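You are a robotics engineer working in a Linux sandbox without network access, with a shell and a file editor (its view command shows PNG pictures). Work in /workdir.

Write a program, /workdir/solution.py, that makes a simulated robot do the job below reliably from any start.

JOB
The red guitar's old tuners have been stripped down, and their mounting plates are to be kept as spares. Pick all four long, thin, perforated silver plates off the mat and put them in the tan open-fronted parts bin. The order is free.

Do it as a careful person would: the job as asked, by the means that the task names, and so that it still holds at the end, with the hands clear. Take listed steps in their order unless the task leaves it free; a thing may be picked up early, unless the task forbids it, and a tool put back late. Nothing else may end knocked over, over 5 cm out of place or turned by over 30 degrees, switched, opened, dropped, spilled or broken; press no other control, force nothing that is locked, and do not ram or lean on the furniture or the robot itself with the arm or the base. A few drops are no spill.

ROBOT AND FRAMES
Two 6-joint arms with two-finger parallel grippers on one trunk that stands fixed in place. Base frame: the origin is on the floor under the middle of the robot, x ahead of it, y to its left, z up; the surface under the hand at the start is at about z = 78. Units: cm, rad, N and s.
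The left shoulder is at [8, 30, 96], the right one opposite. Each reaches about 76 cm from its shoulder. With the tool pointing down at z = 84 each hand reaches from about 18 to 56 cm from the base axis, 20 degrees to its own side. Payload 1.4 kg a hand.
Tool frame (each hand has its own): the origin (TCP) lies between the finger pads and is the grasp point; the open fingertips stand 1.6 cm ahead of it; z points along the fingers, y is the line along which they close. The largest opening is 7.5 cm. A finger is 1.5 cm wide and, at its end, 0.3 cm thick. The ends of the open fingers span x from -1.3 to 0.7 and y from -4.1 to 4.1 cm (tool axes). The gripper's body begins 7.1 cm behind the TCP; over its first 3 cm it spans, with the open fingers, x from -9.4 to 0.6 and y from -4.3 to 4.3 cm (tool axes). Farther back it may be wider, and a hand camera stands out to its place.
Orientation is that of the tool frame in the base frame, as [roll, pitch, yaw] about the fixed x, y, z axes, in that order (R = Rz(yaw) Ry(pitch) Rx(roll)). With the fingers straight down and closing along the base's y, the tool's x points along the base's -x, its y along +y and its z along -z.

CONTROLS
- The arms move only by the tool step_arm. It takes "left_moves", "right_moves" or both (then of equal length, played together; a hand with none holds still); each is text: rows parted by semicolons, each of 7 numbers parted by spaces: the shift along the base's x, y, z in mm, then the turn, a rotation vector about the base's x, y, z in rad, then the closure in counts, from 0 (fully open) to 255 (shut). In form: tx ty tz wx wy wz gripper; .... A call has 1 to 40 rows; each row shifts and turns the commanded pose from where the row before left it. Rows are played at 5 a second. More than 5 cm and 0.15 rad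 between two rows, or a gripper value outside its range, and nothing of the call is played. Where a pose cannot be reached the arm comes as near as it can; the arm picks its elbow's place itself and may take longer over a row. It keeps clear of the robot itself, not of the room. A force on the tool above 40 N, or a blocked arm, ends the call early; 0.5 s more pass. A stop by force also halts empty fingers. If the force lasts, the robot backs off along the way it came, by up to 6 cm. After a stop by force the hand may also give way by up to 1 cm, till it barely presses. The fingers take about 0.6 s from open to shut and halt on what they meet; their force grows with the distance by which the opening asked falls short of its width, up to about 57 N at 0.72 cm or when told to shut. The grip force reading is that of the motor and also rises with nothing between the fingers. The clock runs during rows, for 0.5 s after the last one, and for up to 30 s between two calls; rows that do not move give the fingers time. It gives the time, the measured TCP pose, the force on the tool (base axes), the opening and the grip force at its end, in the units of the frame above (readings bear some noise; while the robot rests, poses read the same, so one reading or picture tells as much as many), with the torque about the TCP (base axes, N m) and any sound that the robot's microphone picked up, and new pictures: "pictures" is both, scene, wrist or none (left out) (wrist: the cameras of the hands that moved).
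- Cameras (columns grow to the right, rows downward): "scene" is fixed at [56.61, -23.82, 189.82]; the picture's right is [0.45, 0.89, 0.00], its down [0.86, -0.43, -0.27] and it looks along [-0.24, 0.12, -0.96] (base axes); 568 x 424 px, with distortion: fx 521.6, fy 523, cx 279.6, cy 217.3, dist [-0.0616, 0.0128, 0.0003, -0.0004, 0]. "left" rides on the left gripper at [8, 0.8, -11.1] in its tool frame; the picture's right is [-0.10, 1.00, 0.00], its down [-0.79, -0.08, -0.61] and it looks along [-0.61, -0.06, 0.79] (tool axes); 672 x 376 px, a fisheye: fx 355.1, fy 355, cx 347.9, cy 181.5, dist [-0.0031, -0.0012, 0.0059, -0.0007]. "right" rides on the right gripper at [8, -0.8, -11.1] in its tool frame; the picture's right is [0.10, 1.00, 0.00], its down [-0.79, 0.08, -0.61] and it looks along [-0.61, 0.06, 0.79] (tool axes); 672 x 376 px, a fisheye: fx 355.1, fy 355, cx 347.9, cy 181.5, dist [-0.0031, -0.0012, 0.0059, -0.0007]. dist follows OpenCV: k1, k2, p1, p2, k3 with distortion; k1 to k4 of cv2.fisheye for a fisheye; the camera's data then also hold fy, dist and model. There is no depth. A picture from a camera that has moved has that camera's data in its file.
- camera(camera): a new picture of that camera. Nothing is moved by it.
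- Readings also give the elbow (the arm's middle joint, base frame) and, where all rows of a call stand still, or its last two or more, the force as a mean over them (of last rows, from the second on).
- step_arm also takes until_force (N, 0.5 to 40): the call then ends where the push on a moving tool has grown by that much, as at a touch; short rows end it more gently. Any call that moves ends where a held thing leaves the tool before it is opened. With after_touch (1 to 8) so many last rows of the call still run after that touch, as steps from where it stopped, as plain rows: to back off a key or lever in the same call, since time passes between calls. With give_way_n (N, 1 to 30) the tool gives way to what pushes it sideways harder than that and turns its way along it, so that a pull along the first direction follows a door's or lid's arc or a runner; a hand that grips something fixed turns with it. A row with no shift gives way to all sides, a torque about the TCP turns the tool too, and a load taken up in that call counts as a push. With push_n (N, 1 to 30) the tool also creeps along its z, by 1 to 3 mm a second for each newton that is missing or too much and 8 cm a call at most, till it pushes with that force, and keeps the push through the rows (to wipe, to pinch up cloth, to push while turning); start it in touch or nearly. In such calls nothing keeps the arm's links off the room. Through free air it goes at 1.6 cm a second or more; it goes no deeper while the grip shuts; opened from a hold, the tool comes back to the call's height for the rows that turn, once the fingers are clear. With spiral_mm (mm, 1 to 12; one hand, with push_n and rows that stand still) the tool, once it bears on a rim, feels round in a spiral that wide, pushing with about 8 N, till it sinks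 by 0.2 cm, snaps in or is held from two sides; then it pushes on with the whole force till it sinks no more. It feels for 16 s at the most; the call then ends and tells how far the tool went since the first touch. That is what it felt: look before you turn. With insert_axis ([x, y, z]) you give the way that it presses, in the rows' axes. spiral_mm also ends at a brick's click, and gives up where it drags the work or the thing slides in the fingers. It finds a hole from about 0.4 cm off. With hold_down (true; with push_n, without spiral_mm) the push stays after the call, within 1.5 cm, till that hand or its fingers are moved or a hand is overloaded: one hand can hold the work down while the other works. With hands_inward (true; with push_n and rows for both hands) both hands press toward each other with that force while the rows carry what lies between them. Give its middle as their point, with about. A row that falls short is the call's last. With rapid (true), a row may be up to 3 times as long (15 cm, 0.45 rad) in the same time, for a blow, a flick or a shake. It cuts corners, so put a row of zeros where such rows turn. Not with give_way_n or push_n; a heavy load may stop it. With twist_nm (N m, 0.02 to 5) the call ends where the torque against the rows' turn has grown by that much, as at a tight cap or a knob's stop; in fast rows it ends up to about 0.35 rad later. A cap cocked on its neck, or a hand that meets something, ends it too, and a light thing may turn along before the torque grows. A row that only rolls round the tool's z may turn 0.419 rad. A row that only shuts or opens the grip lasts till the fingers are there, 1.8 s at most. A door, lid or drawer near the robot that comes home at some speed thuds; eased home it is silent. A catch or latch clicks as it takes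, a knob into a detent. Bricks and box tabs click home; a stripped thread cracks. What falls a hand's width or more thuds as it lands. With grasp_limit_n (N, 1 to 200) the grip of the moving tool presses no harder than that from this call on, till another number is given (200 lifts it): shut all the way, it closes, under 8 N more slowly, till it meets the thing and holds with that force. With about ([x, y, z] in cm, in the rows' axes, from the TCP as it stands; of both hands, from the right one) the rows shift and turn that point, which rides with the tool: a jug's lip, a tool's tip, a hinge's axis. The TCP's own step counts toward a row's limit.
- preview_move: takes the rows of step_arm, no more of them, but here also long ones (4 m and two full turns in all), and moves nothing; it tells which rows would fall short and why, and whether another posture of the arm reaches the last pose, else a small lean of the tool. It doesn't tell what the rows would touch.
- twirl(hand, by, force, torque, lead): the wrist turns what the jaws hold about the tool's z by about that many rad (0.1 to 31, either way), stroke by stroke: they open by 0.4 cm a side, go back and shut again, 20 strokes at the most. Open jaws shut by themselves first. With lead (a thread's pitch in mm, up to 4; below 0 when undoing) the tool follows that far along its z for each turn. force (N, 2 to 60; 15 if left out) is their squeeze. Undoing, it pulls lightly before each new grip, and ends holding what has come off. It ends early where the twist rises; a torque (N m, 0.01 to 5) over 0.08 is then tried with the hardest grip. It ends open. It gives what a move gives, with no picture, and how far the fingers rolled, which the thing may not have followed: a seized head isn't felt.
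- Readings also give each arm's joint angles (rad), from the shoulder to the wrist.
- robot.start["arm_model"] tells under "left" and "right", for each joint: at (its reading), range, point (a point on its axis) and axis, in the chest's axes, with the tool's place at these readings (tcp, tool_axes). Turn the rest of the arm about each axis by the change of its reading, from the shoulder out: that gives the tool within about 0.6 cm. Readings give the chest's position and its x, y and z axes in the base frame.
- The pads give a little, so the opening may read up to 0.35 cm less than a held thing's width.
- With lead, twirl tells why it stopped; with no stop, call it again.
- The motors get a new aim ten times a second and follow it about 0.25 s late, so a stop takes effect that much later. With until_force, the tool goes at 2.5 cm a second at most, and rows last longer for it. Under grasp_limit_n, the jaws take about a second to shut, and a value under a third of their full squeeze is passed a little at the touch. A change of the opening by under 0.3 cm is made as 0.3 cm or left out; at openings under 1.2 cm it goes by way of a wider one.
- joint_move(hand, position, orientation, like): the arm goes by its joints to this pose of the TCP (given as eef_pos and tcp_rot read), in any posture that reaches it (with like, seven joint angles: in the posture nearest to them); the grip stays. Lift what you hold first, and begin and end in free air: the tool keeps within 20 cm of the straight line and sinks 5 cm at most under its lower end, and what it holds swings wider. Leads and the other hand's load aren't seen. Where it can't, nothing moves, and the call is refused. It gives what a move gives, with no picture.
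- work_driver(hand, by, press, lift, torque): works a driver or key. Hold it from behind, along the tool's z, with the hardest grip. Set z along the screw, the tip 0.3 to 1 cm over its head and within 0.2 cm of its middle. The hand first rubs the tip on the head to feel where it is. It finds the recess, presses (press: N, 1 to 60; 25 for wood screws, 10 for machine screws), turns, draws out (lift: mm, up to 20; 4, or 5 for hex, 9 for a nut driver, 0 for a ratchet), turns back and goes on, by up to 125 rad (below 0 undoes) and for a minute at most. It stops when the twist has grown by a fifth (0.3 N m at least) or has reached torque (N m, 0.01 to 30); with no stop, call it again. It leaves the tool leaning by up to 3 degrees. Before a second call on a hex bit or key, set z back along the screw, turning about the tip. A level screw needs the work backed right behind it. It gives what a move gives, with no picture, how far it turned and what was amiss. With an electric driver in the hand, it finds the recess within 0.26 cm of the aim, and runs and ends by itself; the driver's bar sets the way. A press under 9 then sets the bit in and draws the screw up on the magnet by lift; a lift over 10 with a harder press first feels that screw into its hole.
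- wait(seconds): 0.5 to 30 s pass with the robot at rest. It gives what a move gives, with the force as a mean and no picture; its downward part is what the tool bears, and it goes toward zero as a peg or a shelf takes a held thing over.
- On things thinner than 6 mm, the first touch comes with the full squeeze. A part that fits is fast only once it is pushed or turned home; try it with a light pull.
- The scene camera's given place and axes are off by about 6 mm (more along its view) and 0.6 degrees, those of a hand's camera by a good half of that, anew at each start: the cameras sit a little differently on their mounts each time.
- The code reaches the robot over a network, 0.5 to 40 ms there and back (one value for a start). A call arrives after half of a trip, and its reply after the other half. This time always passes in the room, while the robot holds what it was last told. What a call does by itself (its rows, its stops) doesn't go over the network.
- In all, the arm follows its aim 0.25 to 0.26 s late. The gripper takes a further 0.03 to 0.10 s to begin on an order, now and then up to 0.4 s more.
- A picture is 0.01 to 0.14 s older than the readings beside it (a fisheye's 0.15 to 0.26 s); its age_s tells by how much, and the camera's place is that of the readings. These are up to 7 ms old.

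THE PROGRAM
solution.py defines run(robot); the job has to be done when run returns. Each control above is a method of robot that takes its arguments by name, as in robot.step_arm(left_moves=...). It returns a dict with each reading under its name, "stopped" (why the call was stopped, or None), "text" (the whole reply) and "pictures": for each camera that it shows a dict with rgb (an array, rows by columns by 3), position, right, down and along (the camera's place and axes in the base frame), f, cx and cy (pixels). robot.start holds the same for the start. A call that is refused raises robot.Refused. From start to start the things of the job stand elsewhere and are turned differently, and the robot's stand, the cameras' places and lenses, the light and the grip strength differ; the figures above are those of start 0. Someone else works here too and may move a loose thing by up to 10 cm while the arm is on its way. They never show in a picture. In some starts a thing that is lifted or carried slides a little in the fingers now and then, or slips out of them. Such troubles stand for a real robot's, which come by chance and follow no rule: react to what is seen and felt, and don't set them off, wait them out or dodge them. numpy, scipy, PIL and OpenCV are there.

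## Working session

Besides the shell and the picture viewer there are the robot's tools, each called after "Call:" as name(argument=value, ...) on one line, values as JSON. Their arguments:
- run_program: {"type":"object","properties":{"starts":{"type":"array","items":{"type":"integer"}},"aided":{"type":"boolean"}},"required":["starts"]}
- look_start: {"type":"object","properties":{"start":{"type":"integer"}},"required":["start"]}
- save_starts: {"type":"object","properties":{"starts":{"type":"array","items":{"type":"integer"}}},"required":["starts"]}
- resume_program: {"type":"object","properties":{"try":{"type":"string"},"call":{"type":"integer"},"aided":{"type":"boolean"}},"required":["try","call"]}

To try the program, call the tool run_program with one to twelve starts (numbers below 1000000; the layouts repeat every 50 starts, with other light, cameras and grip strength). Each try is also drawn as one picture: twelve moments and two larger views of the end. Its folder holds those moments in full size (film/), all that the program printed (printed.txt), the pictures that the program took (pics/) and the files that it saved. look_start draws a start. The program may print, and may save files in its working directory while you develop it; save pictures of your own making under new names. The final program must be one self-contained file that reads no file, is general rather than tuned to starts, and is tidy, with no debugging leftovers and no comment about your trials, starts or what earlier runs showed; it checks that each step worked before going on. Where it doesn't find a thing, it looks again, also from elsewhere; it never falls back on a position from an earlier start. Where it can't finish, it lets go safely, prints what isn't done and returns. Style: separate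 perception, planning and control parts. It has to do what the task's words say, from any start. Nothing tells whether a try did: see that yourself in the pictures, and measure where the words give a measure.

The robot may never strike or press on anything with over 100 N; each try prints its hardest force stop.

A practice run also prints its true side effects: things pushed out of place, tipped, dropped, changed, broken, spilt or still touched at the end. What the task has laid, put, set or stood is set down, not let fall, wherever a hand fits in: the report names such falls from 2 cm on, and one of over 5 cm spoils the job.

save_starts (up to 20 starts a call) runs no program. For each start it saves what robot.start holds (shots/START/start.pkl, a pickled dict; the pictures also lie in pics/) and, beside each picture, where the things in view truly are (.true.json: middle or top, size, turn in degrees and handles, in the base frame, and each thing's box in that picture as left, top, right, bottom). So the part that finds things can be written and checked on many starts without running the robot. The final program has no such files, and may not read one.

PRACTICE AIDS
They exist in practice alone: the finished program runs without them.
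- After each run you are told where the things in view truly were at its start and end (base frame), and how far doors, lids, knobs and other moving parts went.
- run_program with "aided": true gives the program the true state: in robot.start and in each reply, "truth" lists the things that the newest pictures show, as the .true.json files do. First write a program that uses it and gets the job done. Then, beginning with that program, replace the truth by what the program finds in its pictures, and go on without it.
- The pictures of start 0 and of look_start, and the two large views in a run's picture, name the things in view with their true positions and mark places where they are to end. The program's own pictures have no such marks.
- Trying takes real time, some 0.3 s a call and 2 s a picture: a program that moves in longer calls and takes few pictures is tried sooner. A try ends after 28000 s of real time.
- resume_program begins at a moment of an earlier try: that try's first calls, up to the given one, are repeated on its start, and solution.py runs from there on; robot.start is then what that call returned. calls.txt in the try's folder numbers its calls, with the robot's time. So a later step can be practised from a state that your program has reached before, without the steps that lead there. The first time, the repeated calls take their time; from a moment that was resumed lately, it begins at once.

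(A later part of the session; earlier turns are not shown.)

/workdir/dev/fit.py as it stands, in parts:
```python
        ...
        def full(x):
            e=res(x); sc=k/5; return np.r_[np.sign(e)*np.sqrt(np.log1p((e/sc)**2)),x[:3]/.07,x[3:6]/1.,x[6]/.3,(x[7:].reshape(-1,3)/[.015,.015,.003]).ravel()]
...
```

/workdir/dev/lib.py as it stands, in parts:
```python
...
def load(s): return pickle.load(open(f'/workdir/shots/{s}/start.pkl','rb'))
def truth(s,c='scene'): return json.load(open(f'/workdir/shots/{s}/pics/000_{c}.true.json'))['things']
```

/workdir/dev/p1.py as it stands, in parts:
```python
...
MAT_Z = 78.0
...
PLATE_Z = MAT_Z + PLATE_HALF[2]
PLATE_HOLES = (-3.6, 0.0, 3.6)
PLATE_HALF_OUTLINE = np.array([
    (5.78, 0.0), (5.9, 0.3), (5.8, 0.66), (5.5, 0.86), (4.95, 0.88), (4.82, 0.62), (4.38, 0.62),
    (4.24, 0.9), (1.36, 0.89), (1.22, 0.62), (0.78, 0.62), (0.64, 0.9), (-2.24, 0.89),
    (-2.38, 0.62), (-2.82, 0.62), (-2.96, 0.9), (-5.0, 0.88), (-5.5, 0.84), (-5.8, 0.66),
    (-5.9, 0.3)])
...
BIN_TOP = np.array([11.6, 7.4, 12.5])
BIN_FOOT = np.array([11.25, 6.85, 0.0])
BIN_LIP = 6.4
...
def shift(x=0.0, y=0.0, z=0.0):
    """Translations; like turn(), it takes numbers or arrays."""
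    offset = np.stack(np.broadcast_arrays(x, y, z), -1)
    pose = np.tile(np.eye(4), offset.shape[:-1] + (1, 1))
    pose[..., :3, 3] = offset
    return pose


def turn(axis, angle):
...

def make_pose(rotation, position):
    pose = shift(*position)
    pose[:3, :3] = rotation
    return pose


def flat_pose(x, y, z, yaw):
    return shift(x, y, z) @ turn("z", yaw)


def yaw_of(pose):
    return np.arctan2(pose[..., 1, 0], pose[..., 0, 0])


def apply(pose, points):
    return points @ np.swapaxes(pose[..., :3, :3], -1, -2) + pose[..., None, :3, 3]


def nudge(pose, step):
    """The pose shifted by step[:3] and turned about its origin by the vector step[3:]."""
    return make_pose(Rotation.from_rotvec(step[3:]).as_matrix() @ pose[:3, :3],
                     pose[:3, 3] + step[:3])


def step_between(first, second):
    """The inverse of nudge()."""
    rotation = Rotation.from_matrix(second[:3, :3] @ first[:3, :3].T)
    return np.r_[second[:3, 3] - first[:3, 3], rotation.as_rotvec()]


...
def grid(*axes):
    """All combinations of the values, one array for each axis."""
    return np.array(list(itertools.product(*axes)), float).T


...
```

View /workdir/dev/a.png

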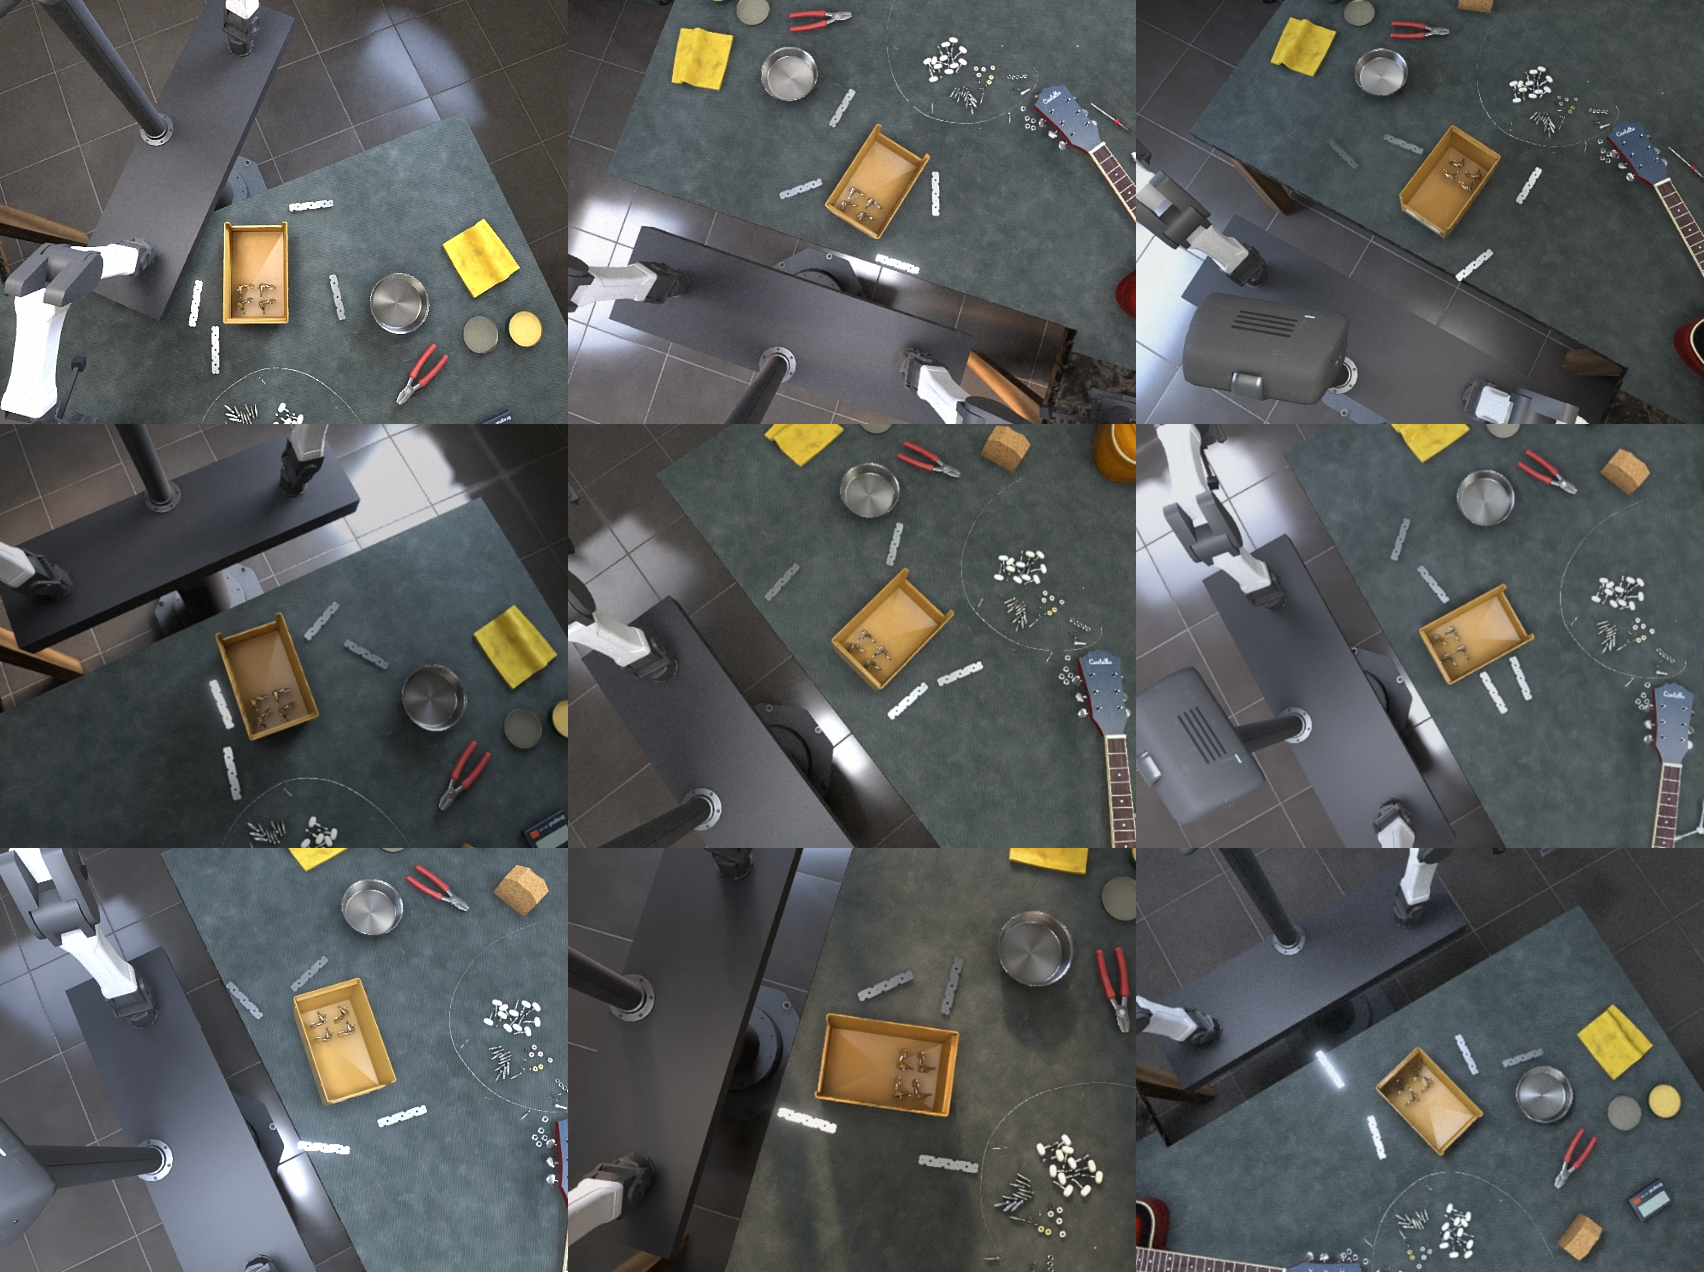

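```bash
cd /workdir; cat > dev/p2.py <<'EOF'


# =============================================================================
# Perception
# =============================================================================

MAP_LOW, MAP_CELL, MAP_SHAPE = np.array([8.0, -66.0]), 0.2, (400, 640)
TAN_LEVEL = 0.2                 # the bin is tanner than this, the mat far less so
PLATE_DOUBT = np.array([0.2, 0.2, 0.025])       # x, y and yaw, as the scene camera gives them
BIN_DOUBT = np.array([0.15, 0.15, 0.008])


def sample(image, pixels):
    """The image's values at these (column, row) places."""
    flat = np.asarray(pixels, np.float32).reshape(-1, 2)
    padded = np.pad(flat, ((0, 1024 - len(flat) % 1024), (0, 0))).reshape(-1, 1024, 2)
    values = cv2.remap(image, padded, None, cv2.INTER_LINEAR, borderMode=cv2.BORDER_REPLICATE)
    return values.ravel()[:len(flat)].reshape(np.shape(pixels)[:-1])


def blur(image, sigma):
    return cv2.GaussianBlur(image.astype(np.float32), (0, 0), sigma)


def disc(radius):
    return cv2.getStructuringElement(cv2.MORPH_ELLIPSE, (2 * int(radius) + 1,) * 2)


class View:
    """One picture: its colour channels, its lens and its camera's pose."""

    def __init__(self, picture):
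        self.lens = picture
        axes = np.array([picture["right"], picture["down"], picture["along"]]).T
        self.camera = make_pose(Rotation.from_matrix(axes).as_matrix(), picture["position"])
        red, green, blue = np.moveaxis(blur(picture["rgb"], 0.6) + 8.0, -1, 0)
        self.grey = (red + green + blue) / 3
        self.green = np.log(green / np.sqrt(red * blue))
        self.tan = blur((red - blue) / (red + blue + 10), 0.6)
        self.open = np.pad(np.ones(np.subtract(red.shape, 8), np.float32), 4)

    def project(self, points, camera=None):
        x, y, z = np.moveaxis(
            apply(np.linalg.inv(self.camera if camera is None else camera), points), -1, 0)
        k = self.lens["dist"]
        if self.lens["model"] == "fisheye":
            radius = np.hypot(x, y) + 1e-9
            angle = np.arctan2(radius, z)
            scale = angle * np.polyval([*k[::-1], 1], np.minimum(angle, 1.4) ** 2) / radius
            u, v = x * scale, y * scale
        else:
            x, y = x / z, y / z
            square = x * x + y * y
            scale = np.polyval([k[4], k[1], k[0], 1], np.minimum(square, 1.0))
            u = x * scale + 2 * k[2] * x * y + k[3] * (square + 2 * x * x)
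            v = y * scale + 2 * k[3] * x * y + k[2] * (square + 2 * y * y)
        return np.stack([self.lens["f"] * u + self.lens["cx"],
                         self.lens["fy"] * v + self.lens["cy"]], -1)

    def block(self, points, margin):
        """Marks the part of the picture that these points span as hidden."""
        hull = cv2.convexHull(self.project(points).astype(np.int32))
        cv2.fillConvexPoly(self.open, hull, 0.0)
        cv2.polylines(self.open, [hull], True, 0.0, 2 * margin)

    def from_above(self, image, z):
        """The image laid out as a map of the plane at this height."""
        return sample(image, self.project(map_points(z)))


def map_points(z):
    cells = np.moveaxis(np.indices(MAP_SHAPE), 0, -1)
    return np.dstack([MAP_LOW + MAP_CELL * cells, np.full(MAP_SHAPE, z)])


def on_map(image, points):
    return sample(image, ((points[..., :2] - MAP_LOW) / MAP_CELL)[..., ::-1])


# ---- Outlines, and fitting them to a picture --------------------------------

def spread_along(segments, spacing):
    """Evenly spread points on the segments, and the direction of the segment at each."""
    points, tangents = [], []
    for start, end in np.array(segments, float):
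        length = np.linalg.norm(end - start)
        count = max(1, round(length / spacing))
        points += [start + (end - start) * (k + 0.5) / count for k in range(count)]
        tangents += [(end - start) / length] * count
    return np.array(points), np.array(tangents)


def _plate_edges():
    angles = -np.arange(6) * np.pi / 3
    loops = [np.vstack([PLATE_HALF_OUTLINE, -PLATE_HALF_OUTLINE])]
    loops += [np.c_[x + 0.28 * np.cos(angles), 0.28 * np.sin(angles)] for x in PLATE_HOLES]
    loops = [np.pad(loop, ((0, 0), (0, 1))) for loop in loops]
    return spread_along([pair for loop in loops for pair in zip(loop, np.roll(loop, -1, 0))], 0.35)


def _bin_edges():
    lip = BIN_FOOT + (BIN_TOP - BIN_FOOT) * BIN_LIP / BIN_TOP[2]
    segments = [(corner * (end, 1, 1), corner * (end, -1, 1))
                for corner, end in [(BIN_FOOT, 1), (BIN_FOOT, -1), (BIN_TOP, -1), (lip, 1)]]
    for side in (1, -1):
        wall = np.array([BIN_FOOT, BIN_TOP, BIN_TOP * (-1, 1, 1), BIN_FOOT * (-1, 1, 1)])
        segments += zip(wall * (1, side, 1), np.roll(wall, -1, 0) * (1, side, 1))
    return spread_along(segments, 0.9)


PLATE_EDGES, BIN_EDGES = _plate_edges(), _bin_edges()


def meets_bin(bin_pose, eye, points):
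    """Whether the line of sight from the eye through each point meets the bin."""
    to_bin = np.linalg.inv(bin_pose)
    eye = apply(to_bin, eye[None])[0]
    rays = apply(to_bin, points) - eye
    flare = (BIN_TOP - BIN_FOOT) / BIN_TOP[2]
    normals = np.array([(1, 0, -flare[0]), (-1, 0, -flare[0]), (0, 1, -flare[1]),
                        (0, -1, -flare[1]), (0, 0, 1), (0, 0, -1)])
    limits = np.array([BIN_FOOT[0], BIN_FOOT[0], BIN_FOOT[1], BIN_FOOT[1], BIN_TOP[2], 0])
    rates = rays @ normals.T + 1e-9
    crossings = (limits - normals @ eye) / rates
    enter = np.where(rates < 0, crossings, 0).max(-1)
    leave = np.where(rates > 0, crossings, 1e3).min(-1)

    def is_open(crossing):
        x, y, z = np.moveaxis(eye + crossing[..., None] * rays, -1, 0)
        return (z > BIN_LIP) & (np.abs(y) < BIN_TOP[1] - 0.8) & (x > 1.0 - BIN_TOP[0])

    return (leave > enter) & ~(is_open(enter) & is_open(leave))


@dataclass
class Outline:
    """A plate or the bin as it is expected in a picture, and how well it was then found there."""
    pose: np.ndarray
    doubt: np.ndarray
    is_bin: bool = False
    in_view: int = 0            # how many of its edge points the picture could show
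    support: float = 0.0        # the share of those that lie on an edge

    def moved(self, step):
        return shift(step[0], step[1]) @ self.pose @ turn("z", step[2])

    def edges(self, view, camera, pose, bin_pose):
        """The edge points in sight (in the thing's frame), their pixels and outward normals."""
        points, tangents = BIN_EDGES if self.is_bin else PLATE_EDGES
        placed, tangents, eye = apply(pose, points), tangents @ pose[:3, :3].T, camera[:3, 3]
        aside = np.cross(placed - eye, tangents)
        aside *= 0.3 / np.linalg.norm(aside, axis=1, keepdims=True)
        if self.is_bin:
            inner, outer = (meets_bin(pose, eye, placed + way * aside) for way in (-1, 1))
            shown, tangents = inner != outer, np.where(outer[:, None], -tangents, tangents)
        else:
            shown = ~meets_bin(bin_pose, eye, placed + aside) & ~meets_bin(bin_pose, eye, placed)
        pixels = view.project(placed, camera)
        along = view.project(placed + 0.01 * tangents, camera) - pixels
        normals = along[:, ::-1] * (-1, 1) / np.linalg.norm(along, axis=1, keepdims=True)
        shown &= sample(view.open, pixels) > 0.9
        return points[shown], pixels[shown], normals[shown]

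    def contrast(self, view, inner, outer):
        """How much the step between two pixels looks like this thing's edge; 1 is plain."""
        if self.is_bin:
            return (np.minimum(sample(view.tan, inner), 0.4) - sample(view.tan, outer)) / 0.12
        inside, outside = sample(view.grey, inner), sample(view.grey, outer)
        return (inside - outside) / (0.08 * np.minimum(inside, outside) + 5.0)

    def nearest_edges(self, view, pixels, normals, reach):
        """How far along its normal each point's edge lies, and that edge's contrast."""
        steps = np.arange(-reach, reach + 0.1, 0.5)
        line = pixels[:, None] + steps[:, None] * normals[:, None]
        image = view.tan if self.is_bin else view.grey
        slope = sample(image, line - normals[:, None]) - sample(image, line + normals[:, None])
        before, here, after = slope[:, :-2], slope[:, 1:-1], slope[:, 2:]
        peaks = np.where((here >= before) & (here > after), np.maximum(here, 0), 0)
        best = np.arange(len(pixels)), np.argmax(peaks / (1 + (steps[1:-1] / reach) ** 2), 1)
        curve = np.minimum(before[best] - 2 * here[best] + after[best], -1e-9)
        offsets = steps[1:-1][best[1]] + np.clip(0.25 * (before - after)[best] / curve, -0.5, 0.5)
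        found = pixels + offsets[:, None] * normals
        contrast = self.contrast(view, found - 1.5 * normals, found + 1.5 * normals)
        return offsets, contrast * (peaks[best] > 0) * (sample(view.open, found) > 0.9)


class Overlay:
    """Lays outlines over a picture, moving them and the camera as far as their doubt allows.

    camera_at(change) is the camera's pose after a change that has the given covariance. The
    unknowns are scaled so that each has a standard deviation of 1.
    """

    def __init__(self, view, outlines, bin_pose, camera_at=None, covariance=np.zeros((0, 0))):
        self.view, self.outlines, self.bin_pose = view, outlines, bin_pose
        self.camera_at = camera_at or (lambda change: view.camera)
        self.root = np.linalg.cholesky(covariance)
        self.split = len(covariance)
        self.state = np.zeros(self.split + 3 * len(outlines))

    def unpack(self, state):
        steps = state[self.split:].reshape(-1, 3)
        return (self.camera_at(self.root @ state[:self.split]),
                [thing.moved(thing.doubt * step) for thing, step in zip(self.outlines, steps)])

    def linearise(self):
        """For each outline: its pixels, their normals, and how the unknowns move them along."""
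        camera, poses = self.unpack(self.state)
        probes = [self.unpack(state) for state in self.state + 0.01 * np.eye(len(self.state))]
        parts = []
        for index, (thing, pose) in enumerate(zip(self.outlines, poses)):
            points, pixels, normals = thing.edges(self.view, camera, pose, self.bin_pose)
            moved = self.view.project(apply(np.array([p[1][index] for p in probes]), points),
                                      np.array([p[0] for p in probes]))
            parts.append((thing, pixels, normals, (moved - pixels) / 0.01))
        return [part for part in parts if len(part[1])]

    def search(self, pitch):
        """Tries a grid, `pitch` pixels fine, of the changes that move the outlines most."""
        parts = self.linearise()
        if not parts:
            return
        across = np.hstack([(flow * normals).sum(-1) for _, _, normals, flow in parts])
        ways, sizes, _ = np.linalg.svd(across / np.sqrt(across.shape[1]), full_matrices=False)
        counts = np.minimum(3.2 * sizes[:4] / pitch, (22, 14, 5, 2)[:len(sizes)]).astype(int)
        states = grid(*(np.linspace(-3, 3, 2 * n + 1) if n else [0] for n in counts)).T
        states = states[np.linalg.norm(states, axis=1) < 3.8] @ ways[:, :len(counts)].T
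        scores = -0.7 * (states ** 2).sum(1)
        for thing, pixels, normals, flow in parts:
            pixels, reach = pixels[::3], 1.3 * pitch * normals[::3]
            moved = pixels + np.tensordot(states, flow[:, ::3], 1)
            contrast = np.clip(thing.contrast(self.view, moved - reach, moved + reach), -0.5, 1.5)
            scores += np.where(sample(self.view.open, moved) > 0.9, contrast, 0.3).sum(1)
        self.state = states[np.argmax(scores)]

    def refine(self, reaches):
        """Pulls the outlines onto edges ever nearer to them, and rates each one's support."""
        swell = np.zeros(2)             # bright things show a little larger than they are
        for reach in reaches:
            information = np.eye(len(self.state) + 2)
            pull = -np.r_[self.state, swell]
            for thing in self.outlines:
                thing.in_view, thing.support = 0, 0.0
            for thing, pixels, normals, flow in self.linearise():
                offsets, contrast = thing.nearest_edges(self.view, pixels, normals, reach)
                swelling = 0.4 * np.eye(2)[int(thing.is_bin)]
                misses = offsets - swelling @ swell
                slopes = np.vstack([(flow * normals).sum(-1), np.outer(swelling, misses * 0 + 1)])
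                weights = np.clip(contrast - 0.4, 0, 1) / (1 + (3 * misses / reach) ** 2)
                weights *= 0.4 if thing.is_bin else 1.0
                information += (slopes * weights) @ slopes.T
                pull += slopes @ (weights * misses)
                thing.in_view = len(pixels)
                thing.support = np.mean((contrast > 0.7) & (np.abs(misses) < 1.5))
            step = np.linalg.solve(information, pull)
            self.state, swell = self.state + step[:-2], swell + step[-2:]
        self.camera, poses = self.unpack(self.state)
        self.change = self.root @ self.state[:self.split]
        spread = np.linalg.inv(information)[:self.split, :self.split]
        self.covariance = self.root @ spread @ self.root.T
        self.surprise = np.linalg.norm(self.state)
        return poses


def fit_outline(view, outline, bin_pose):
    """The outline, moved to where the picture shows it."""
    overlay = Overlay(view, [outline], bin_pose)
    overlay.search(1.5)
    outline.pose, = overlay.refine((4, 3, 3, 2, 2))
    return outline


# ---- The bin, the plates and the free mat, from above -----------------------

def find_bin(view, earlier=None):
    """The bin's pose, or None. With an earlier pose, the front is taken to point the same way."""
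    tan = (view.from_above(view.tan, MAT_Z + BIN_LIP) > TAN_LEVEL).astype(np.uint8)
    tan = cv2.morphologyEx(cv2.morphologyEx(tan, cv2.MORPH_CLOSE, disc(3)), cv2.MORPH_OPEN, disc(8))
    best, best_score = None, 0.55
    for contour in cv2.findContours(tan, cv2.RETR_EXTERNAL, cv2.CHAIN_APPROX_SIMPLE)[0]:
        if not 220 < cv2.contourArea(contour) * MAP_CELL ** 2 < 800:
            continue
        centre, size, angle = cv2.minAreaRect(contour[..., ::-1].copy())
        yaw = np.radians(angle) + (np.pi / 2 if size[1] > size[0] else 0)
        for front in (yaw, yaw + np.pi):
            guess = flat_pose(*(MAP_LOW + MAP_CELL * np.array(centre)), MAT_Z, front)
            if earlier is not None and guess[:3, 0] @ earlier[:3, 0] < 0:
                continue
            outline = fit_outline(view, Outline(guess, np.array([0.7, 0.7, 0.06]), True), guess)
            score = outline.support + 0.3 * busier_at_back(view, outline.pose)
            if score > best_score and outline.in_view > 30:
                best, best_score = outline.pose, score
    return best


def busier_at_back(view, bin_pose):
    """From -1 to 1: how much more detail the floor shows at the back, where the parts lie."""
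    detail = np.abs(view.grey - blur(view.grey, 2.0))
    back, front = (
        sample(detail, view.project(apply(bin_pose, grid(x, np.arange(-5, 5, 0.3), [1.5]).T))).mean()
        for x in (np.arange(-9, -3, 0.3), np.arange(3, 9, 0.3)))
    return (back - front) / (back + front)


def strip_mean(image, yaw, along, across, length, width):
    """For each cell of a map, the mean over a strip that lies beside it, turned by yaw."""
    reach = int(np.hypot(abs(along) + length / 2, abs(across) + width / 2) / MAP_CELL) + 1
    x, y = (np.indices((2 * reach + 1,) * 2) - reach) * MAP_CELL
    u, v = x * np.cos(yaw) + y * np.sin(yaw) - along, y * np.cos(yaw) - x * np.sin(yaw) - across
    kernel = (np.clip((length / 2 - np.abs(u)) / MAP_CELL + 0.5, 0, 1)
              * np.clip((width / 2 - np.abs(v)) / MAP_CELL + 0.5, 0, 1))
    return cv2.filter2D(image, -1, kernel / kernel.sum())


def bright_bars(view, bin_pose, count):
    """The poses of the best bars of a plate's size that are paler than both of their flanks."""
    paleness = view.from_above(np.log(view.grey) - view.green, PLATE_Z)
    hidden = meets_bin(bin_pose, view.camera[:3, 3], map_points(PLATE_Z))
    hidden |= view.from_above(view.open, PLATE_Z) < 0.9
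    paleness[hidden] = 0.0
    shown = 1 - cv2.dilate(hidden.astype(np.float32), disc(2))
    yaws, scores = np.arange(36) * np.pi / 36, []
    for yaw in yaws:
        left_flank, left, right, right_flank = (
            strip_mean(paleness, yaw, 0, across, 1.6, 0.45) for across in (1.45, 0.45, -0.45, -1.45))
        ridge = np.minimum(left, right) - np.maximum(left_flank, right_flank)
        ridge = np.clip(np.tanh(np.clip(ridge, -1, 1) / 0.3), -0.3, None) * shown
        ends = (strip_mean(ridge, yaw, along, 0, 2.0, 0.2) for along in (-7.6, 7.6))
        scores.append(strip_mean(ridge, yaw, 0, 0, 11.0, 0.2)
                      - 0.35 * sum(np.maximum(end, 0) for end in ends))
    score, best_yaw = np.max(scores, 0), yaws[np.argmax(scores, 0)]
    peaks = np.argwhere((score == cv2.dilate(score, disc(6))) & (score > 0.1))
    peaks = peaks[np.argsort(-score[tuple(peaks.T)])[:count]]
    return [flat_pose(*(MAP_LOW + MAP_CELL * cell), PLATE_Z, best_yaw[tuple(cell)])
            for cell in peaks]


def pattern_match(view, pose, bin_pose):
    """How well a plate's holes and notches show at this pose, as a correlation."""
    u, v = grid(np.arange(-5.4, 5.5, 0.1), np.arange(-0.8, 0.81, 0.1))
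    points = apply(pose, np.c_[u, v, 0 * u])
    pixels = view.project(points)
    shown = (sample(view.open, pixels) > 0.9) & ~meets_bin(bin_pose, view.camera[:3, 3], points)
    gaps = [(x, 0.0) for x in PLATE_HOLES] + [(s * x, s * 0.85) for x in PLATE_NOTCHES
                                              for s in (1, -1)]
    expected = -sum(np.exp(-((u - x) ** 2 + (v - y) ** 2) / 0.12) for x, y in gaps)
    details = []
    for image in (expected, np.log(sample(view.grey, pixels))):
        image = image.reshape(-1, 17).astype(np.float32)
        details.append((image - cv2.blur(image, (1, 19))).ravel() * shown)
    return details[0] @ details[1] / (np.linalg.norm(details[0]) * np.linalg.norm(details[1]) + 1e-6)
EOF
sed -i 's/^PLATE_HOLES = .*/PLATE_HOLES = (-3.6, 0.0, 3.6)\nPLATE_NOTCHES = (-2.6, 1.0, 4.6)/' dev/p1.py
cat > dev/t_scene.py <<'EOF'
import sys,time,glob,pickle; sys.path.insert(0,'/workdir/dev')
import lib
exec(open('/workdir/dev/p1.py').read()+open('/workdir/dev/p2.py').read())
np.set_printoptions(precision=2,suppress=True,linewidth=200)
def cases():
    for f in sorted(glob.glob('/workdir/runs/006_*/park.pkl')):
        s=int(f.split('start')[1].split('/')[0]); yield s,pickle.load(open(f,'rb'))['pictures']['scene'],lib.truth(s%50)+pickle.load(open(f,'rb'))['truth']
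    for s in range(20): yield s,lib.load(s)['pictures']['scene'],lib.truth(s)
if __name__=='__main__':
  for s,pic,T in cases():
    v=View(pic); t0=time.time(); B=find_bin(v); t1=time.time()
    b=[t for t in T if t['name']=='parts bin'][0]; TB=flat_pose(*b['centre'][:2],78,np.radians(b['yaw']-90))
    if B is None: print(s,'NO BIN'); continue
    o=fit_outline(v,Outline(B,np.array([.3,.3,.02]),True),B); o2=fit_outline(v,Outline(B@turn('z',np.pi),np.array([.7,.7,.05]),True),B)
    P=[flat_pose(*t['centre'],np.radians(t['yaw'])) for t in T if t['name']=='tuner plate']; P=[B@np.linalg.inv(TB)@p for p in P]
    good=[];bad=[]
    for g in bright_bars(v,B,12):
        q=fit_outline(v,Outline(g,np.array([.35,.35,.04])),B); m=pattern_match(v,q.pose,B)
        d=[np.linalg.norm(q.pose[:2,3]-p[:2,3]) for p in P]; txt='%.2f/%.2f'%(q.support,m)
        (good if min(d)<1.5 else bad).append((q.support+m,txt+('(%.1f)'%min(d) if min(d)<4 else '')))
    print(s,'bin',(B-TB)[:2,3],'%.1f'%np.degrees(yaw_of(np.linalg.inv(TB)@B)),'sup %.2f/%.2f busy %.2f'%(o.support,o2.support,busier_at_back(v,B)),*[g[1] for g in good],'|',*[g[1] for g in sorted(bad)[::-1][:2]],'%.1f %.1f'%(t1-t0,time.time()-t1))
EOF
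python3 dev/t_scene.py
```

```text
50 bin [-0.52 -0.51] 0.3 sup 0.91/0.81 busy 0.63 1.00/0.94(0.6) 1.00/0.89(0.7) 1.00/0.94(0.5) 1.00/0.94(0.5) | 0.51/0.28 0.57/0.10 0.1 2.6
51 bin [-0.21  0.37] -0.7 sup 0.92/0.82 busy 0.68 1.00/0.96(0.6) 1.00/0.94(0.2) 1.00/0.94(0.2) 1.00/0.91(0.6) | 0.66/0.02 0.63/0.02 0.1 2.6
52 bin [-0.01 -0.26] 0.4 sup 0.73/0.66 busy 0.76 1.00/0.96(0.5) 1.00/0.96(0.6) 0.99/0.91(0.7) 0.92/0.88(0.8) | 0.61/0.55(3.6) 0.60/0.15 0.0 2.6
53 NO BIN
54 bin [-1.29  1.73] 0.1 sup 0.87/0.87 busy 0.65 1.00/0.96(0.3) 1.00/0.96(0.3) 1.00/0.95(0.4) 1.00/0.95(0.2) | 0.68/0.36(3.9) 0.44/0.14 0.0 2.5
55 bin [ 0.41 -0.57] -0.3 sup 0.93/0.80 busy 0.64 1.00/0.96(0.5) 1.00/0.96(0.5) 1.00/0.96(0.4) 1.00/0.96(0.3) | 0.73/0.38(4.0) 0.70/0.02 0.0 2.4
57 bin [ 0.23 -0.94] 0.3 sup 0.79/0.77 busy 0.77 1.00/0.96(0.3) 1.00/0.96(0.2) 1.00/0.92(0.3) 1.00/0.96(0.2) | 0.65/0.06 0.64/0.04 0.0 2.5
58 bin [-0.47 -0.42] 0.4 sup 0.80/0.79 busy 0.75 1.00/0.97(0.4) 1.00/0.93(0.6) 1.00/0.95(0.5) 1.00/0.93(0.4) | 0.65/0.57(4.0) 0.56/0.09 0.0 2.4
59 NO BIN
60 bin [0.07 0.43] -1.6 sup 0.78/0.68 busy 0.85 1.00/0.93(1.1) 1.00/0.96(0.3) 1.00/0.93(1.2) 1.00/0.94(0.9) | 0.61/0.08 0.67/0.01 0.0 2.4
0 bin [-1.03 -0.55] -0.4 sup 0.87/0.82 busy 0.74 1.00/0.96(0.6) 1.00/0.96(0.6) 1.00/0.90(0.7) 1.00/0.95(0.6) | 0.37/0.07 0.39/-0.03 0.0 2.5
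1 bin [0.18 0.74] -2.1 sup 0.73/0.69 busy 0.80 1.00/0.94(0.6) 1.00/0.96(0.6) 1.00/0.95(0.8) 1.00/0.97(0.7) | 0.55/0.17 0.60/-0.01 0.1 2.5
2 bin [0.37 1.13] 0.3 sup 0.82/0.63 busy 0.82 1.00/0.96(0.3) 1.00/0.93(0.4) 0.98/0.91(0.2) | 0.62/0.09 0.41/0.21 0.0 2.5
3 bin [-0.77 -0.35] 1.2 sup 0.77/0.56 busy 0.58 1.00/0.96(0.6) 1.00/0.91(0.5) 1.00/0.97(0.3) 1.00/0.96(0.2) | 0.58/0.07 0.58/0.03 0.0 2.6
4 bin [-0.48  1.19] 0.3 sup 0.95/0.85 busy 0.65 1.00/0.97(0.4) 1.00/0.92(0.5) 1.00/0.96(0.2) | 0.47/0.28 0.50/0.15 0.0 2.5
5 bin [-0.25 -0.34] -0.1 sup 0.92/0.85 busy 0.65 1.00/0.95(0.4) 1.00/0.95(0.4) 1.00/0.94(0.4) | 0.64/0.69(3.7) 0.52/0.07 0.1 2.5
6 bin [-0.41 -0.27] -0.2 sup 0.86/0.57 busy 0.56 1.00/0.93(0.4) 1.00/0.96(0.2) 1.00/0.95(0.4) 0.92/0.92(0.4) | 0.65/0.09 0.60/0.12 0.0 2.5
7 bin [-0.07 -0.82] -0.9 sup 0.82/0.64 busy 0.84 1.00/0.95(0.5) 1.00/0.94(0.5) 1.00/0.93(0.4) | 0.50/0.21 0.57/0.13 0.0 2.5
8 bin [-0.03 -0.32] 0.4 sup 0.63/0.64 busy 0.41 1.00/0.96(0.9) 0.94/0.85(0.7) 1.00/0.95(0.7) 0.90/0.75(0.8) | 0.45/0.12 0.54/-0.04 0.0 2.6
9 bin [-1.84  0.9 ] -0.8 sup 0.87/0.88 busy 0.59 1.00/0.92(0.2) 1.00/0.95(0.7) 1.00/0.89(0.2) 1.00/0.93(0.5) | 0.51/0.06 0.49/0.07 0.0 2.7
10 bin [1.76 0.77] -0.3 sup 0.81/0.67 busy 0.79 1.00/0.93(0.2) 1.00/0.92(0.6) 1.00/0.93(0.7) 1.00/0.94(0.5) | 0.59/0.13 0.61/0.03 0.0 2.6
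11 bin [0.73 0.63] 0.5 sup 0.79/0.77 busy 0.64 1.00/0.97(0.4) 1.00/0.94(0.3) 1.00/0.93(0.1) | 0.58/0.04 0.57/0.03 0.0 2.5
12 bin [ 1.09 -0.74] -0.5 sup 0.86/0.68 busy 0.75 1.00/0.96(0.4) 1.00/0.95(0.3) 1.00/0.94(0.4) | 0.65/0.55(3.6) 0.52/0.13 0.0 2.6
13 bin [ 0.2  -0.12] -2.1 sup 0.66/0.75 busy 0.66 1.00/0.88(0.8) 1.00/0.92(1.2) 1.00/0.93(1.0) 1.00/0.92(0.7) | 0.53/0.17 0.49/-0.02 0.0 2.7
14 bin [-0.02 -0.65] 0.8 sup 0.73/0.64 busy 0.64 0.97/0.76(0.4) 1.00/0.93(0.4) 1.00/0.91(0.5) | 0.66/0.23 0.62/0.04 0.1 2.7
15 bin [-0.25  0.96] -0.1 sup 0.80/0.69 busy 0.73 1.00/0.96(0.4) 0.94/0.89(0.3) 1.00/0.94(0.3) 1.00/0.94(0.3) | 0.54/0.10 0.58/0.06 0.1 2.6
16 bin [0.73 0.25] -0.1 sup 0.94/0.89 busy 0.70 1.00/0.95(0.5) 1.00/0.96(0.4) 1.00/0.95(0.5) 1.00/0.96(0.6) | 0.52/0.05 0.36/0.08 0.0 2.5
17 bin [-0.55  0.07] 0.2 sup 0.87/0.78 busy 0.76 1.00/0.97(0.2) 1.00/0.96(0.2) 1.00/0.96(0.5) 1.00/0.97(0.4) | 0.63/0.10 0.59/0.09 0.0 2.6
18 bin [ 0.11 -0.24] -0.4 sup 0.92/0.69 busy 0.76 1.00/0.96(0.3) 1.00/0.97(0.2) 1.00/0.96(0.0) 1.00/0.96(0.2) | 0.76/0.59(3.7) 0.74/0.09 0.0 2.7
19 bin [-0.37  0.77] 0.1 sup 0.94/0.83 busy 0.82 1.00/0.95(0.1) 1.00/0.95(0.3) 1.00/0.94(0.4) | 0.73/-0.02 0.68/-0.01 0.0 2.6
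```

```bash
cd /workdir; cat > dev/t_bin.py <<'EOF'
exec(open('/workdir/dev/t_scene.py').read().split("if __name__")[0])
ims=[]
for s,pic,T in cases():
    if s not in (53,59,60,1,13,8): continue
    v=View(pic)
    b=[t for t in T if t['name']=='parts bin'][0]; TB=flat_pose(*b['centre'][:2],78,np.radians(b['yaw']-90))
    o=fit_outline(v,Outline(TB,np.array([.7,.7,.05]),True),TB)
    pts,px,n=o.edges(v,v.camera,o.pose,TB); c=px.mean(0).astype(int)-75
    crop=lambda im: cv2.resize(im[c[1]:c[1]+150,c[0]:c[0]+150],None,fx=3.5,fy=3.5,interpolation=cv2.INTER_CUBIC)
    im=crop(pic['rgb'][:,:,::-1]).copy()
    for u in (px-c+.5)*3.5: cv2.circle(im,tuple(int(x) for x in u),1,(0,0,255),-1)
    ims.append(im); print(s,o.support,(o.pose-TB)[:2,3],np.percentile(v.tan[c[1]:c[1]+150,c[0]:c[0]+150],[10,30,60,80,95]))
cv2.imwrite('/workdir/dev/a.png',np.vstack([np.hstack(ims[:3]),np.hstack(ims[3:])]))
EOF
python3 dev/t_bin.py
```

```text
53 0.916030534351145 [-0.12 -2.18] [-0.07 -0.06 -0.01  0.27  0.4 ]
59 0.7477477477477478 [-1.17 -1.53] [-0.1  -0.09 -0.08  0.18  0.31]
60 0.7815126050420168 [0.08 0.08] [-0.06 -0.05  0.04  0.35  0.43]
1 0.72 [0.17 0.98] [-0.07 -0.06  0.03  0.31  0.4 ]
8 0.6585365853658537 [ 0.17 -0.31] [-0.01  0.05  0.28  0.38  0.47]
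13 0.6896551724137931 [-0.13  0.12] [-0.07 -0.06 -0.01  0.28  0.4 ]
```

View /workdir/dev/a.png

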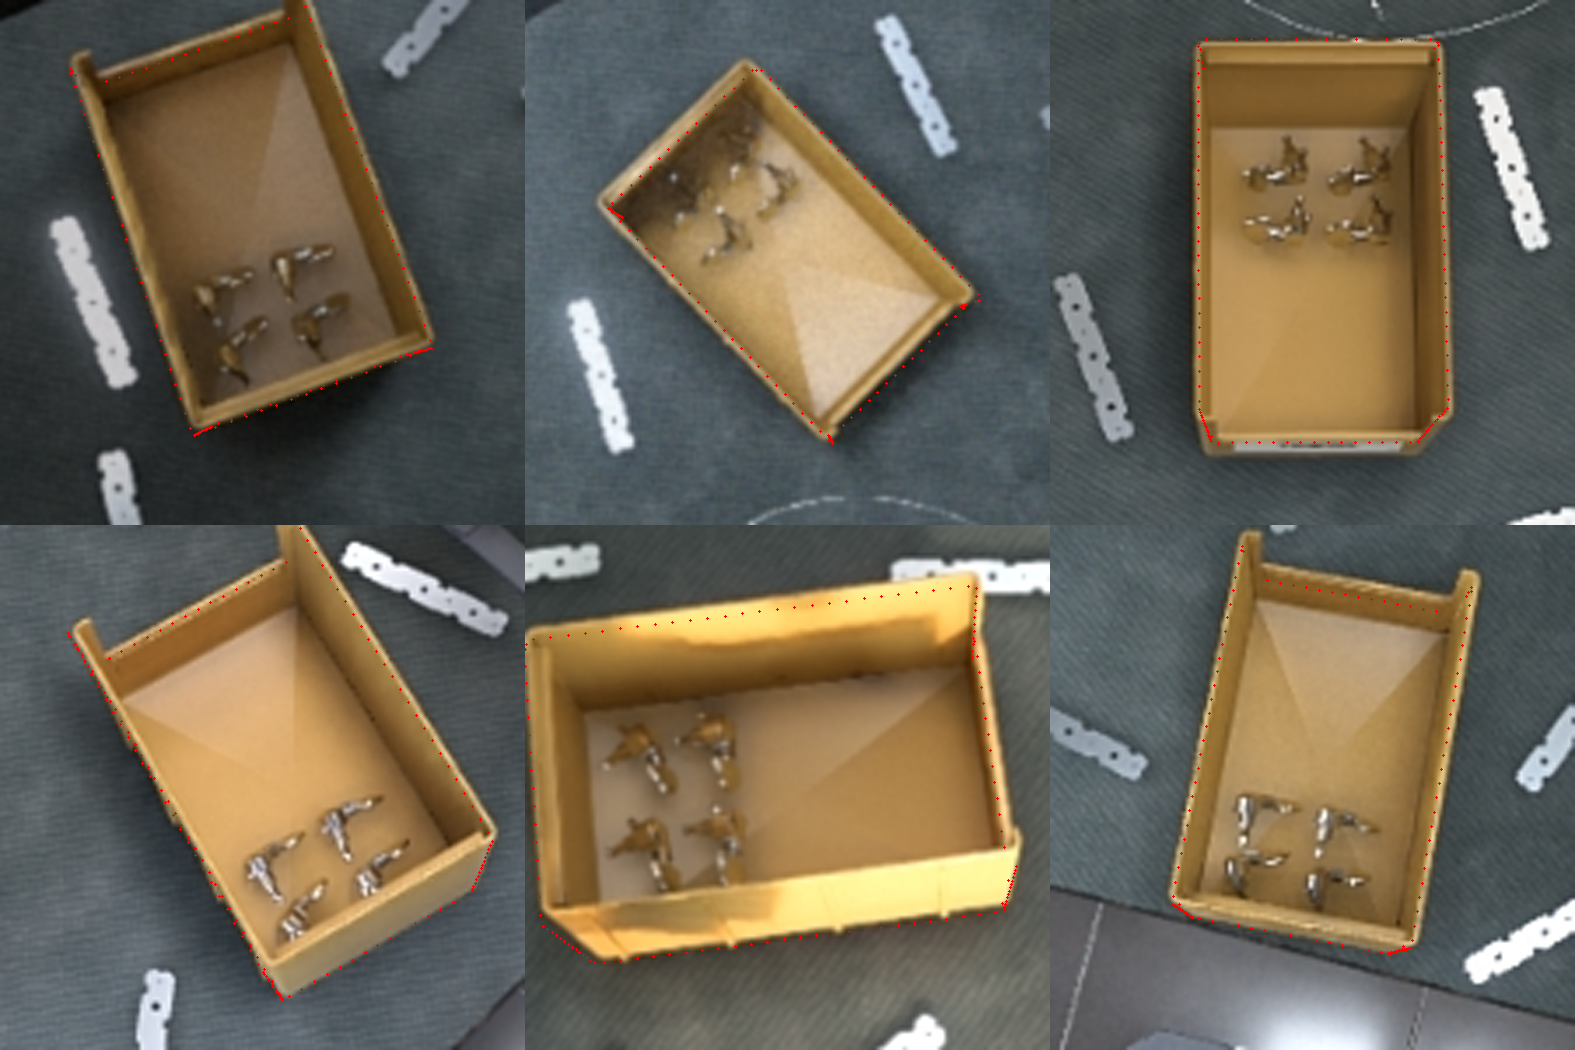

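```bash
cd /workdir; python3 - <<'EOF'
import re
s=open('dev/p2.py').read()
s=s.replace("""        self.green = np.log""","""        self.warmth = red - 0.6 * blue
        self.green = np.log""")
s=s.replace("image = view.tan if self.is_bin else view.grey","image = view.warmth if self.is_bin else view.grey")
s=s.replace("""        shown &= sample(view.open, pixels) > 0.9
""","""        sight = (placed - eye) / np.linalg.norm(placed - eye, axis=1, keepdims=True)
        shown &= (sample(view.open, pixels) > 0.9) & (np.abs((sight * tangents).sum(1)) < 0.93)
""")
s=s.replace("""        best = np.arange(len(pixels)), np.argmax(peaks / (1 + (steps[1:-1] / reach) ** 2), 1)
""","""        contrast = self.contrast(view, line - 1.5 * normals[:, None], line + 1.5 * normals[:, None])
        contrast = (contrast * (sample(view.open, line) > 0.9))[:, 1:-1] * (peaks > 0)
        appeal = np.sqrt(peaks) * np.clip(contrast, 0, 1.5) / (1 + (steps[1:-1] / reach) ** 2)
        best = np.arange(len(pixels)), np.argmax(appeal, 1)
""")
s=s.replace("""        found = pixels + offsets[:, None] * normals
        contrast = self.contrast(view, found - 1.5 * normals, found + 1.5 * normals)
        return offsets, contrast * (peaks[best] > 0) * (sample(view.open, found) > 0.9)
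""","""        return offsets, contrast[best]
""")
s=s.replace("""    tan = (view.from_above(view.tan, MAT_Z + BIN_LIP) > TAN_LEVEL).astype(np.uint8)
    tan = cv2.morphologyEx(cv2.morphologyEx(tan, cv2.MORPH_CLOSE, disc(3)), cv2.MORPH_OPEN, disc(8))
""","""    tan = view.from_above(view.tan - np.median(view.tan), MAT_Z + BIN_LIP) > TAN_LEVEL
    tan = cv2.morphologyEx(filled(tan, 3), cv2.MORPH_OPEN, disc(8))
""")
s=s.replace('''class View:''','''def filled(mask, gap):
    """The mask with its narrow gaps closed and its holes filled."""
    mask = cv2.morphologyEx(mask.astype(np.uint8), cv2.MORPH_CLOSE, disc(gap))
    contours, _ = cv2.findContours(mask, cv2.RETR_EXTERNAL, cv2.CHAIN_APPROX_SIMPLE)
    return cv2.drawContours(mask, contours, -1, 1, cv2.FILLED)


class View:''')
open('dev/p2.py','w').write(s)
EOF
cat > dev/t_dims.py <<'EOF'
exec(open('/workdir/dev/t_scene.py').read().split("if __name__")[0])
import os
data=[]
for s,pic,T in cases():
    v=View(pic); b=[t for t in T if t['name']=='parts bin'][0]; TB=flat_pose(*b['centre'][:2],78,np.radians(b['yaw']-90))
    P=list({tuple(t['centre']):flat_pose(*t['centre'],np.radians(t['yaw'])) for t in T if t['name']=='tuner plate'}.values())
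    ov=Overlay(v,[Outline(p,np.array([.03,.03,.005])) for p in P],TB,lambda c:nudge(v.camera,c),np.diag(np.array([.6,.6,1.,.01,.01,.01])**2))
    ov.search(1.5); ov.refine((4,3,2,2)); given=v.camera; v.camera=ov.camera
    B=find_bin(v)
    if B is None: print(s,'NO BIN'); continue
    D=np.linalg.inv(TB)@B; o=Outline(TB,BIN_DOUBT,True); pts,px,n=o.edges(v,v.camera,TB,TB); off,c=o.nearest_edges(v,px,n,5)
    eye=apply(np.linalg.inv(TB),v.camera[None,:3,3])[0]
    data.append((pts[c>1],(off*np.linalg.norm(eye-pts,axis=1)/pic['f'])[c>1],eye))
    print(s,D[:2,3],'%.1f'%np.degrees(yaw_of(D)),step_between(given,v.camera)[:3],end=' | ' if len(data)%3 else '\n')
print()
groups={'side top':lambda p:(p[:,2]>12.4)&(abs(p[:,1])>7.39),'side foot':lambda p:(p[:,2]<.01)&(abs(p[:,1])>6.84),'back top':lambda p:(p[:,2]>12.4)&(p[:,0]<-11.59),'back foot':lambda p:(p[:,2]<.01)&(p[:,0]<-11.24),'front foot':lambda p:(p[:,2]<.01)&(p[:,0]>11.24),'lip':lambda p:(abs(p[:,2]-BIN_LIP)<.01)&(abs(p[:,1])<6),'front up':lambda p:(p[:,2]>.1)&(p[:,2]<12.4)&(p[:,0]>0)&(abs(p[:,1])>6.8),'back up':lambda p:(p[:,2]>.1)&(p[:,2]<12.4)&(p[:,0]<0)&(abs(p[:,1])>6.8)}
for k,f in groups.items():
    m=[(np.median(o[f(p)]),e[0]/e[2]) for p,o,e in data if f(p).sum()>4]
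    print(k,np.array([a for a,b in sorted(m,key=lambda t:t[1])]),np.round([min(b for a,b in m),max(b for a,b in m)],2))
EOF
python3 dev/t_dims.py
```

```text
50 [ 0.1  -0.07] 0.0 [ 0.19 -0.1  -0.77] | 51 [ 0.12 -0.02] -0.2 [ 0.02 -0.12 -1.2 ] | 52 [-1.07 -0.02] 0.6 [ 0.17  0.14 -0.97]
53 [-0.18 -0.05] -0.0 [ 0.08  0.43 -0.07] | 54 [ 0.09 -0.04] 0.3 [ 0.26 -0.49  0.13] | 55 [ 0.1  -0.06] -0.0 [-0.08  0.08 -0.38]
57 [ 0.1  -0.11] -0.1 [-0.01  0.2  -0.7 ] | 58 [0.02 0.01] 0.4 [ 0.19 -0.06 -1.09] | 59 [ 0.07 -0.13] -0.2 [ 0.24  0.22 -0.87]
60 [-0.91  0.03] -0.2 [ 0.33 -0.18 -2.06] | 0 [ 0.05 -0.15] 0.0 [ 0.22 -0.17  0.35] | 1 [0.08 0.08] -0.4 [-0.   -0.09  0.61]
2 [0.01 0.06] 0.5 [ 0.09 -0.23 -0.69] | 3 [0.04 0.12] -0.1 [ 0.26  0.04 -1.  ] | 4 [0.04 0.02] 0.2 [ 0.01 -0.28  0.43]
5 [-0.17  0.04] -0.1 [-0.02  0.05 -0.07] | 6 [ 0.1  -0.12] -0.2 [-0.03  0.15  0.46] | 7 [ 0.08 -0.06] -0.2 [-0.04  0.21  0.22]
8 [ 0.1  -0.15] -0.1 [-0.12  0.39  0.02] | 9 [ 0.05 -0.14] -0.3 [ 0.56 -0.48  0.4 ] | 10 [-1.    0.03] -0.3 [-0.27 -0.12 -0.71]
11 [ 0.12 -0.04] 0.1 [-0.17 -0.17 -0.32] | 12 [0.16 0.07] -0.6 [-0.15 -0.06  0.16] | 13 [0.05 0.04] -0.0 [ 0.23 -0.09 -2.34]
14 [0.07 0.08] -0.1 [ 0.07  0.24 -0.97] | 15 [-0.15 -0.12] -0.0 [ 0.03 -0.37 -0.44] | 16 [ 0.04 -0.01] 0.3 [-0.07 -0.09  0.12]
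17 [ 0.04 -0.02] 0.0 [ 0.06 -0.03  0.61] | 18 [-1.11 -0.06] -0.4 [-0.22 -0.15  0.78] | 19 [ 0.07 -0.03] -0.0 [-0.33 -0.38  1.29]

side top [0.17 0.16 0.13 0.18 0.13 0.09 0.19 0.14 0.06 0.05 0.07 0.12 0.1  0.07 0.19 0.04 0.03 0.17 0.15 0.02 0.15 0.07 0.09 0.13 0.13 0.07 0.07 0.11 0.16 0.14] [-0.29  0.43]
side foot [0.36 0.33 0.32 0.42 0.34 0.61 0.29 0.32 0.31 0.33 0.33 0.26 0.36 0.3 ] [-0.29  0.35]
back top [ 0.22  0.36  0.27  0.28  0.17  0.19  0.25  0.16  0.14  0.2   0.1   0.21  0.1   0.14  0.14  0.07  0.06  0.09  0.09  0.08  0.05 -0.    0.05  0.08  0.01] [-0.13  0.43]
back foot [0.19 0.19 0.18 0.11 0.2  0.28 0.09 0.49] [-0.29 -0.12]
front foot [ 0.36  0.2  -0.76 -0.78 -0.85 -0.98 -0.79 -0.99  0.15] [0.14 0.43]
lip [0.38 0.37 0.33 0.35 0.3  0.33 0.36 0.36 0.32 0.33 0.32 0.26 0.37 0.4  0.4  0.39 0.31 0.37 0.35 0.36 0.4  0.44] [-0.29  0.17]
front up [0.22 0.71 0.41 0.4 ] [-0.29  0.06]
back up [0.35 0.01 0.24 0.25 0.05 0.07 0.14 0.32 0.28] [-0.09  0.43]
```

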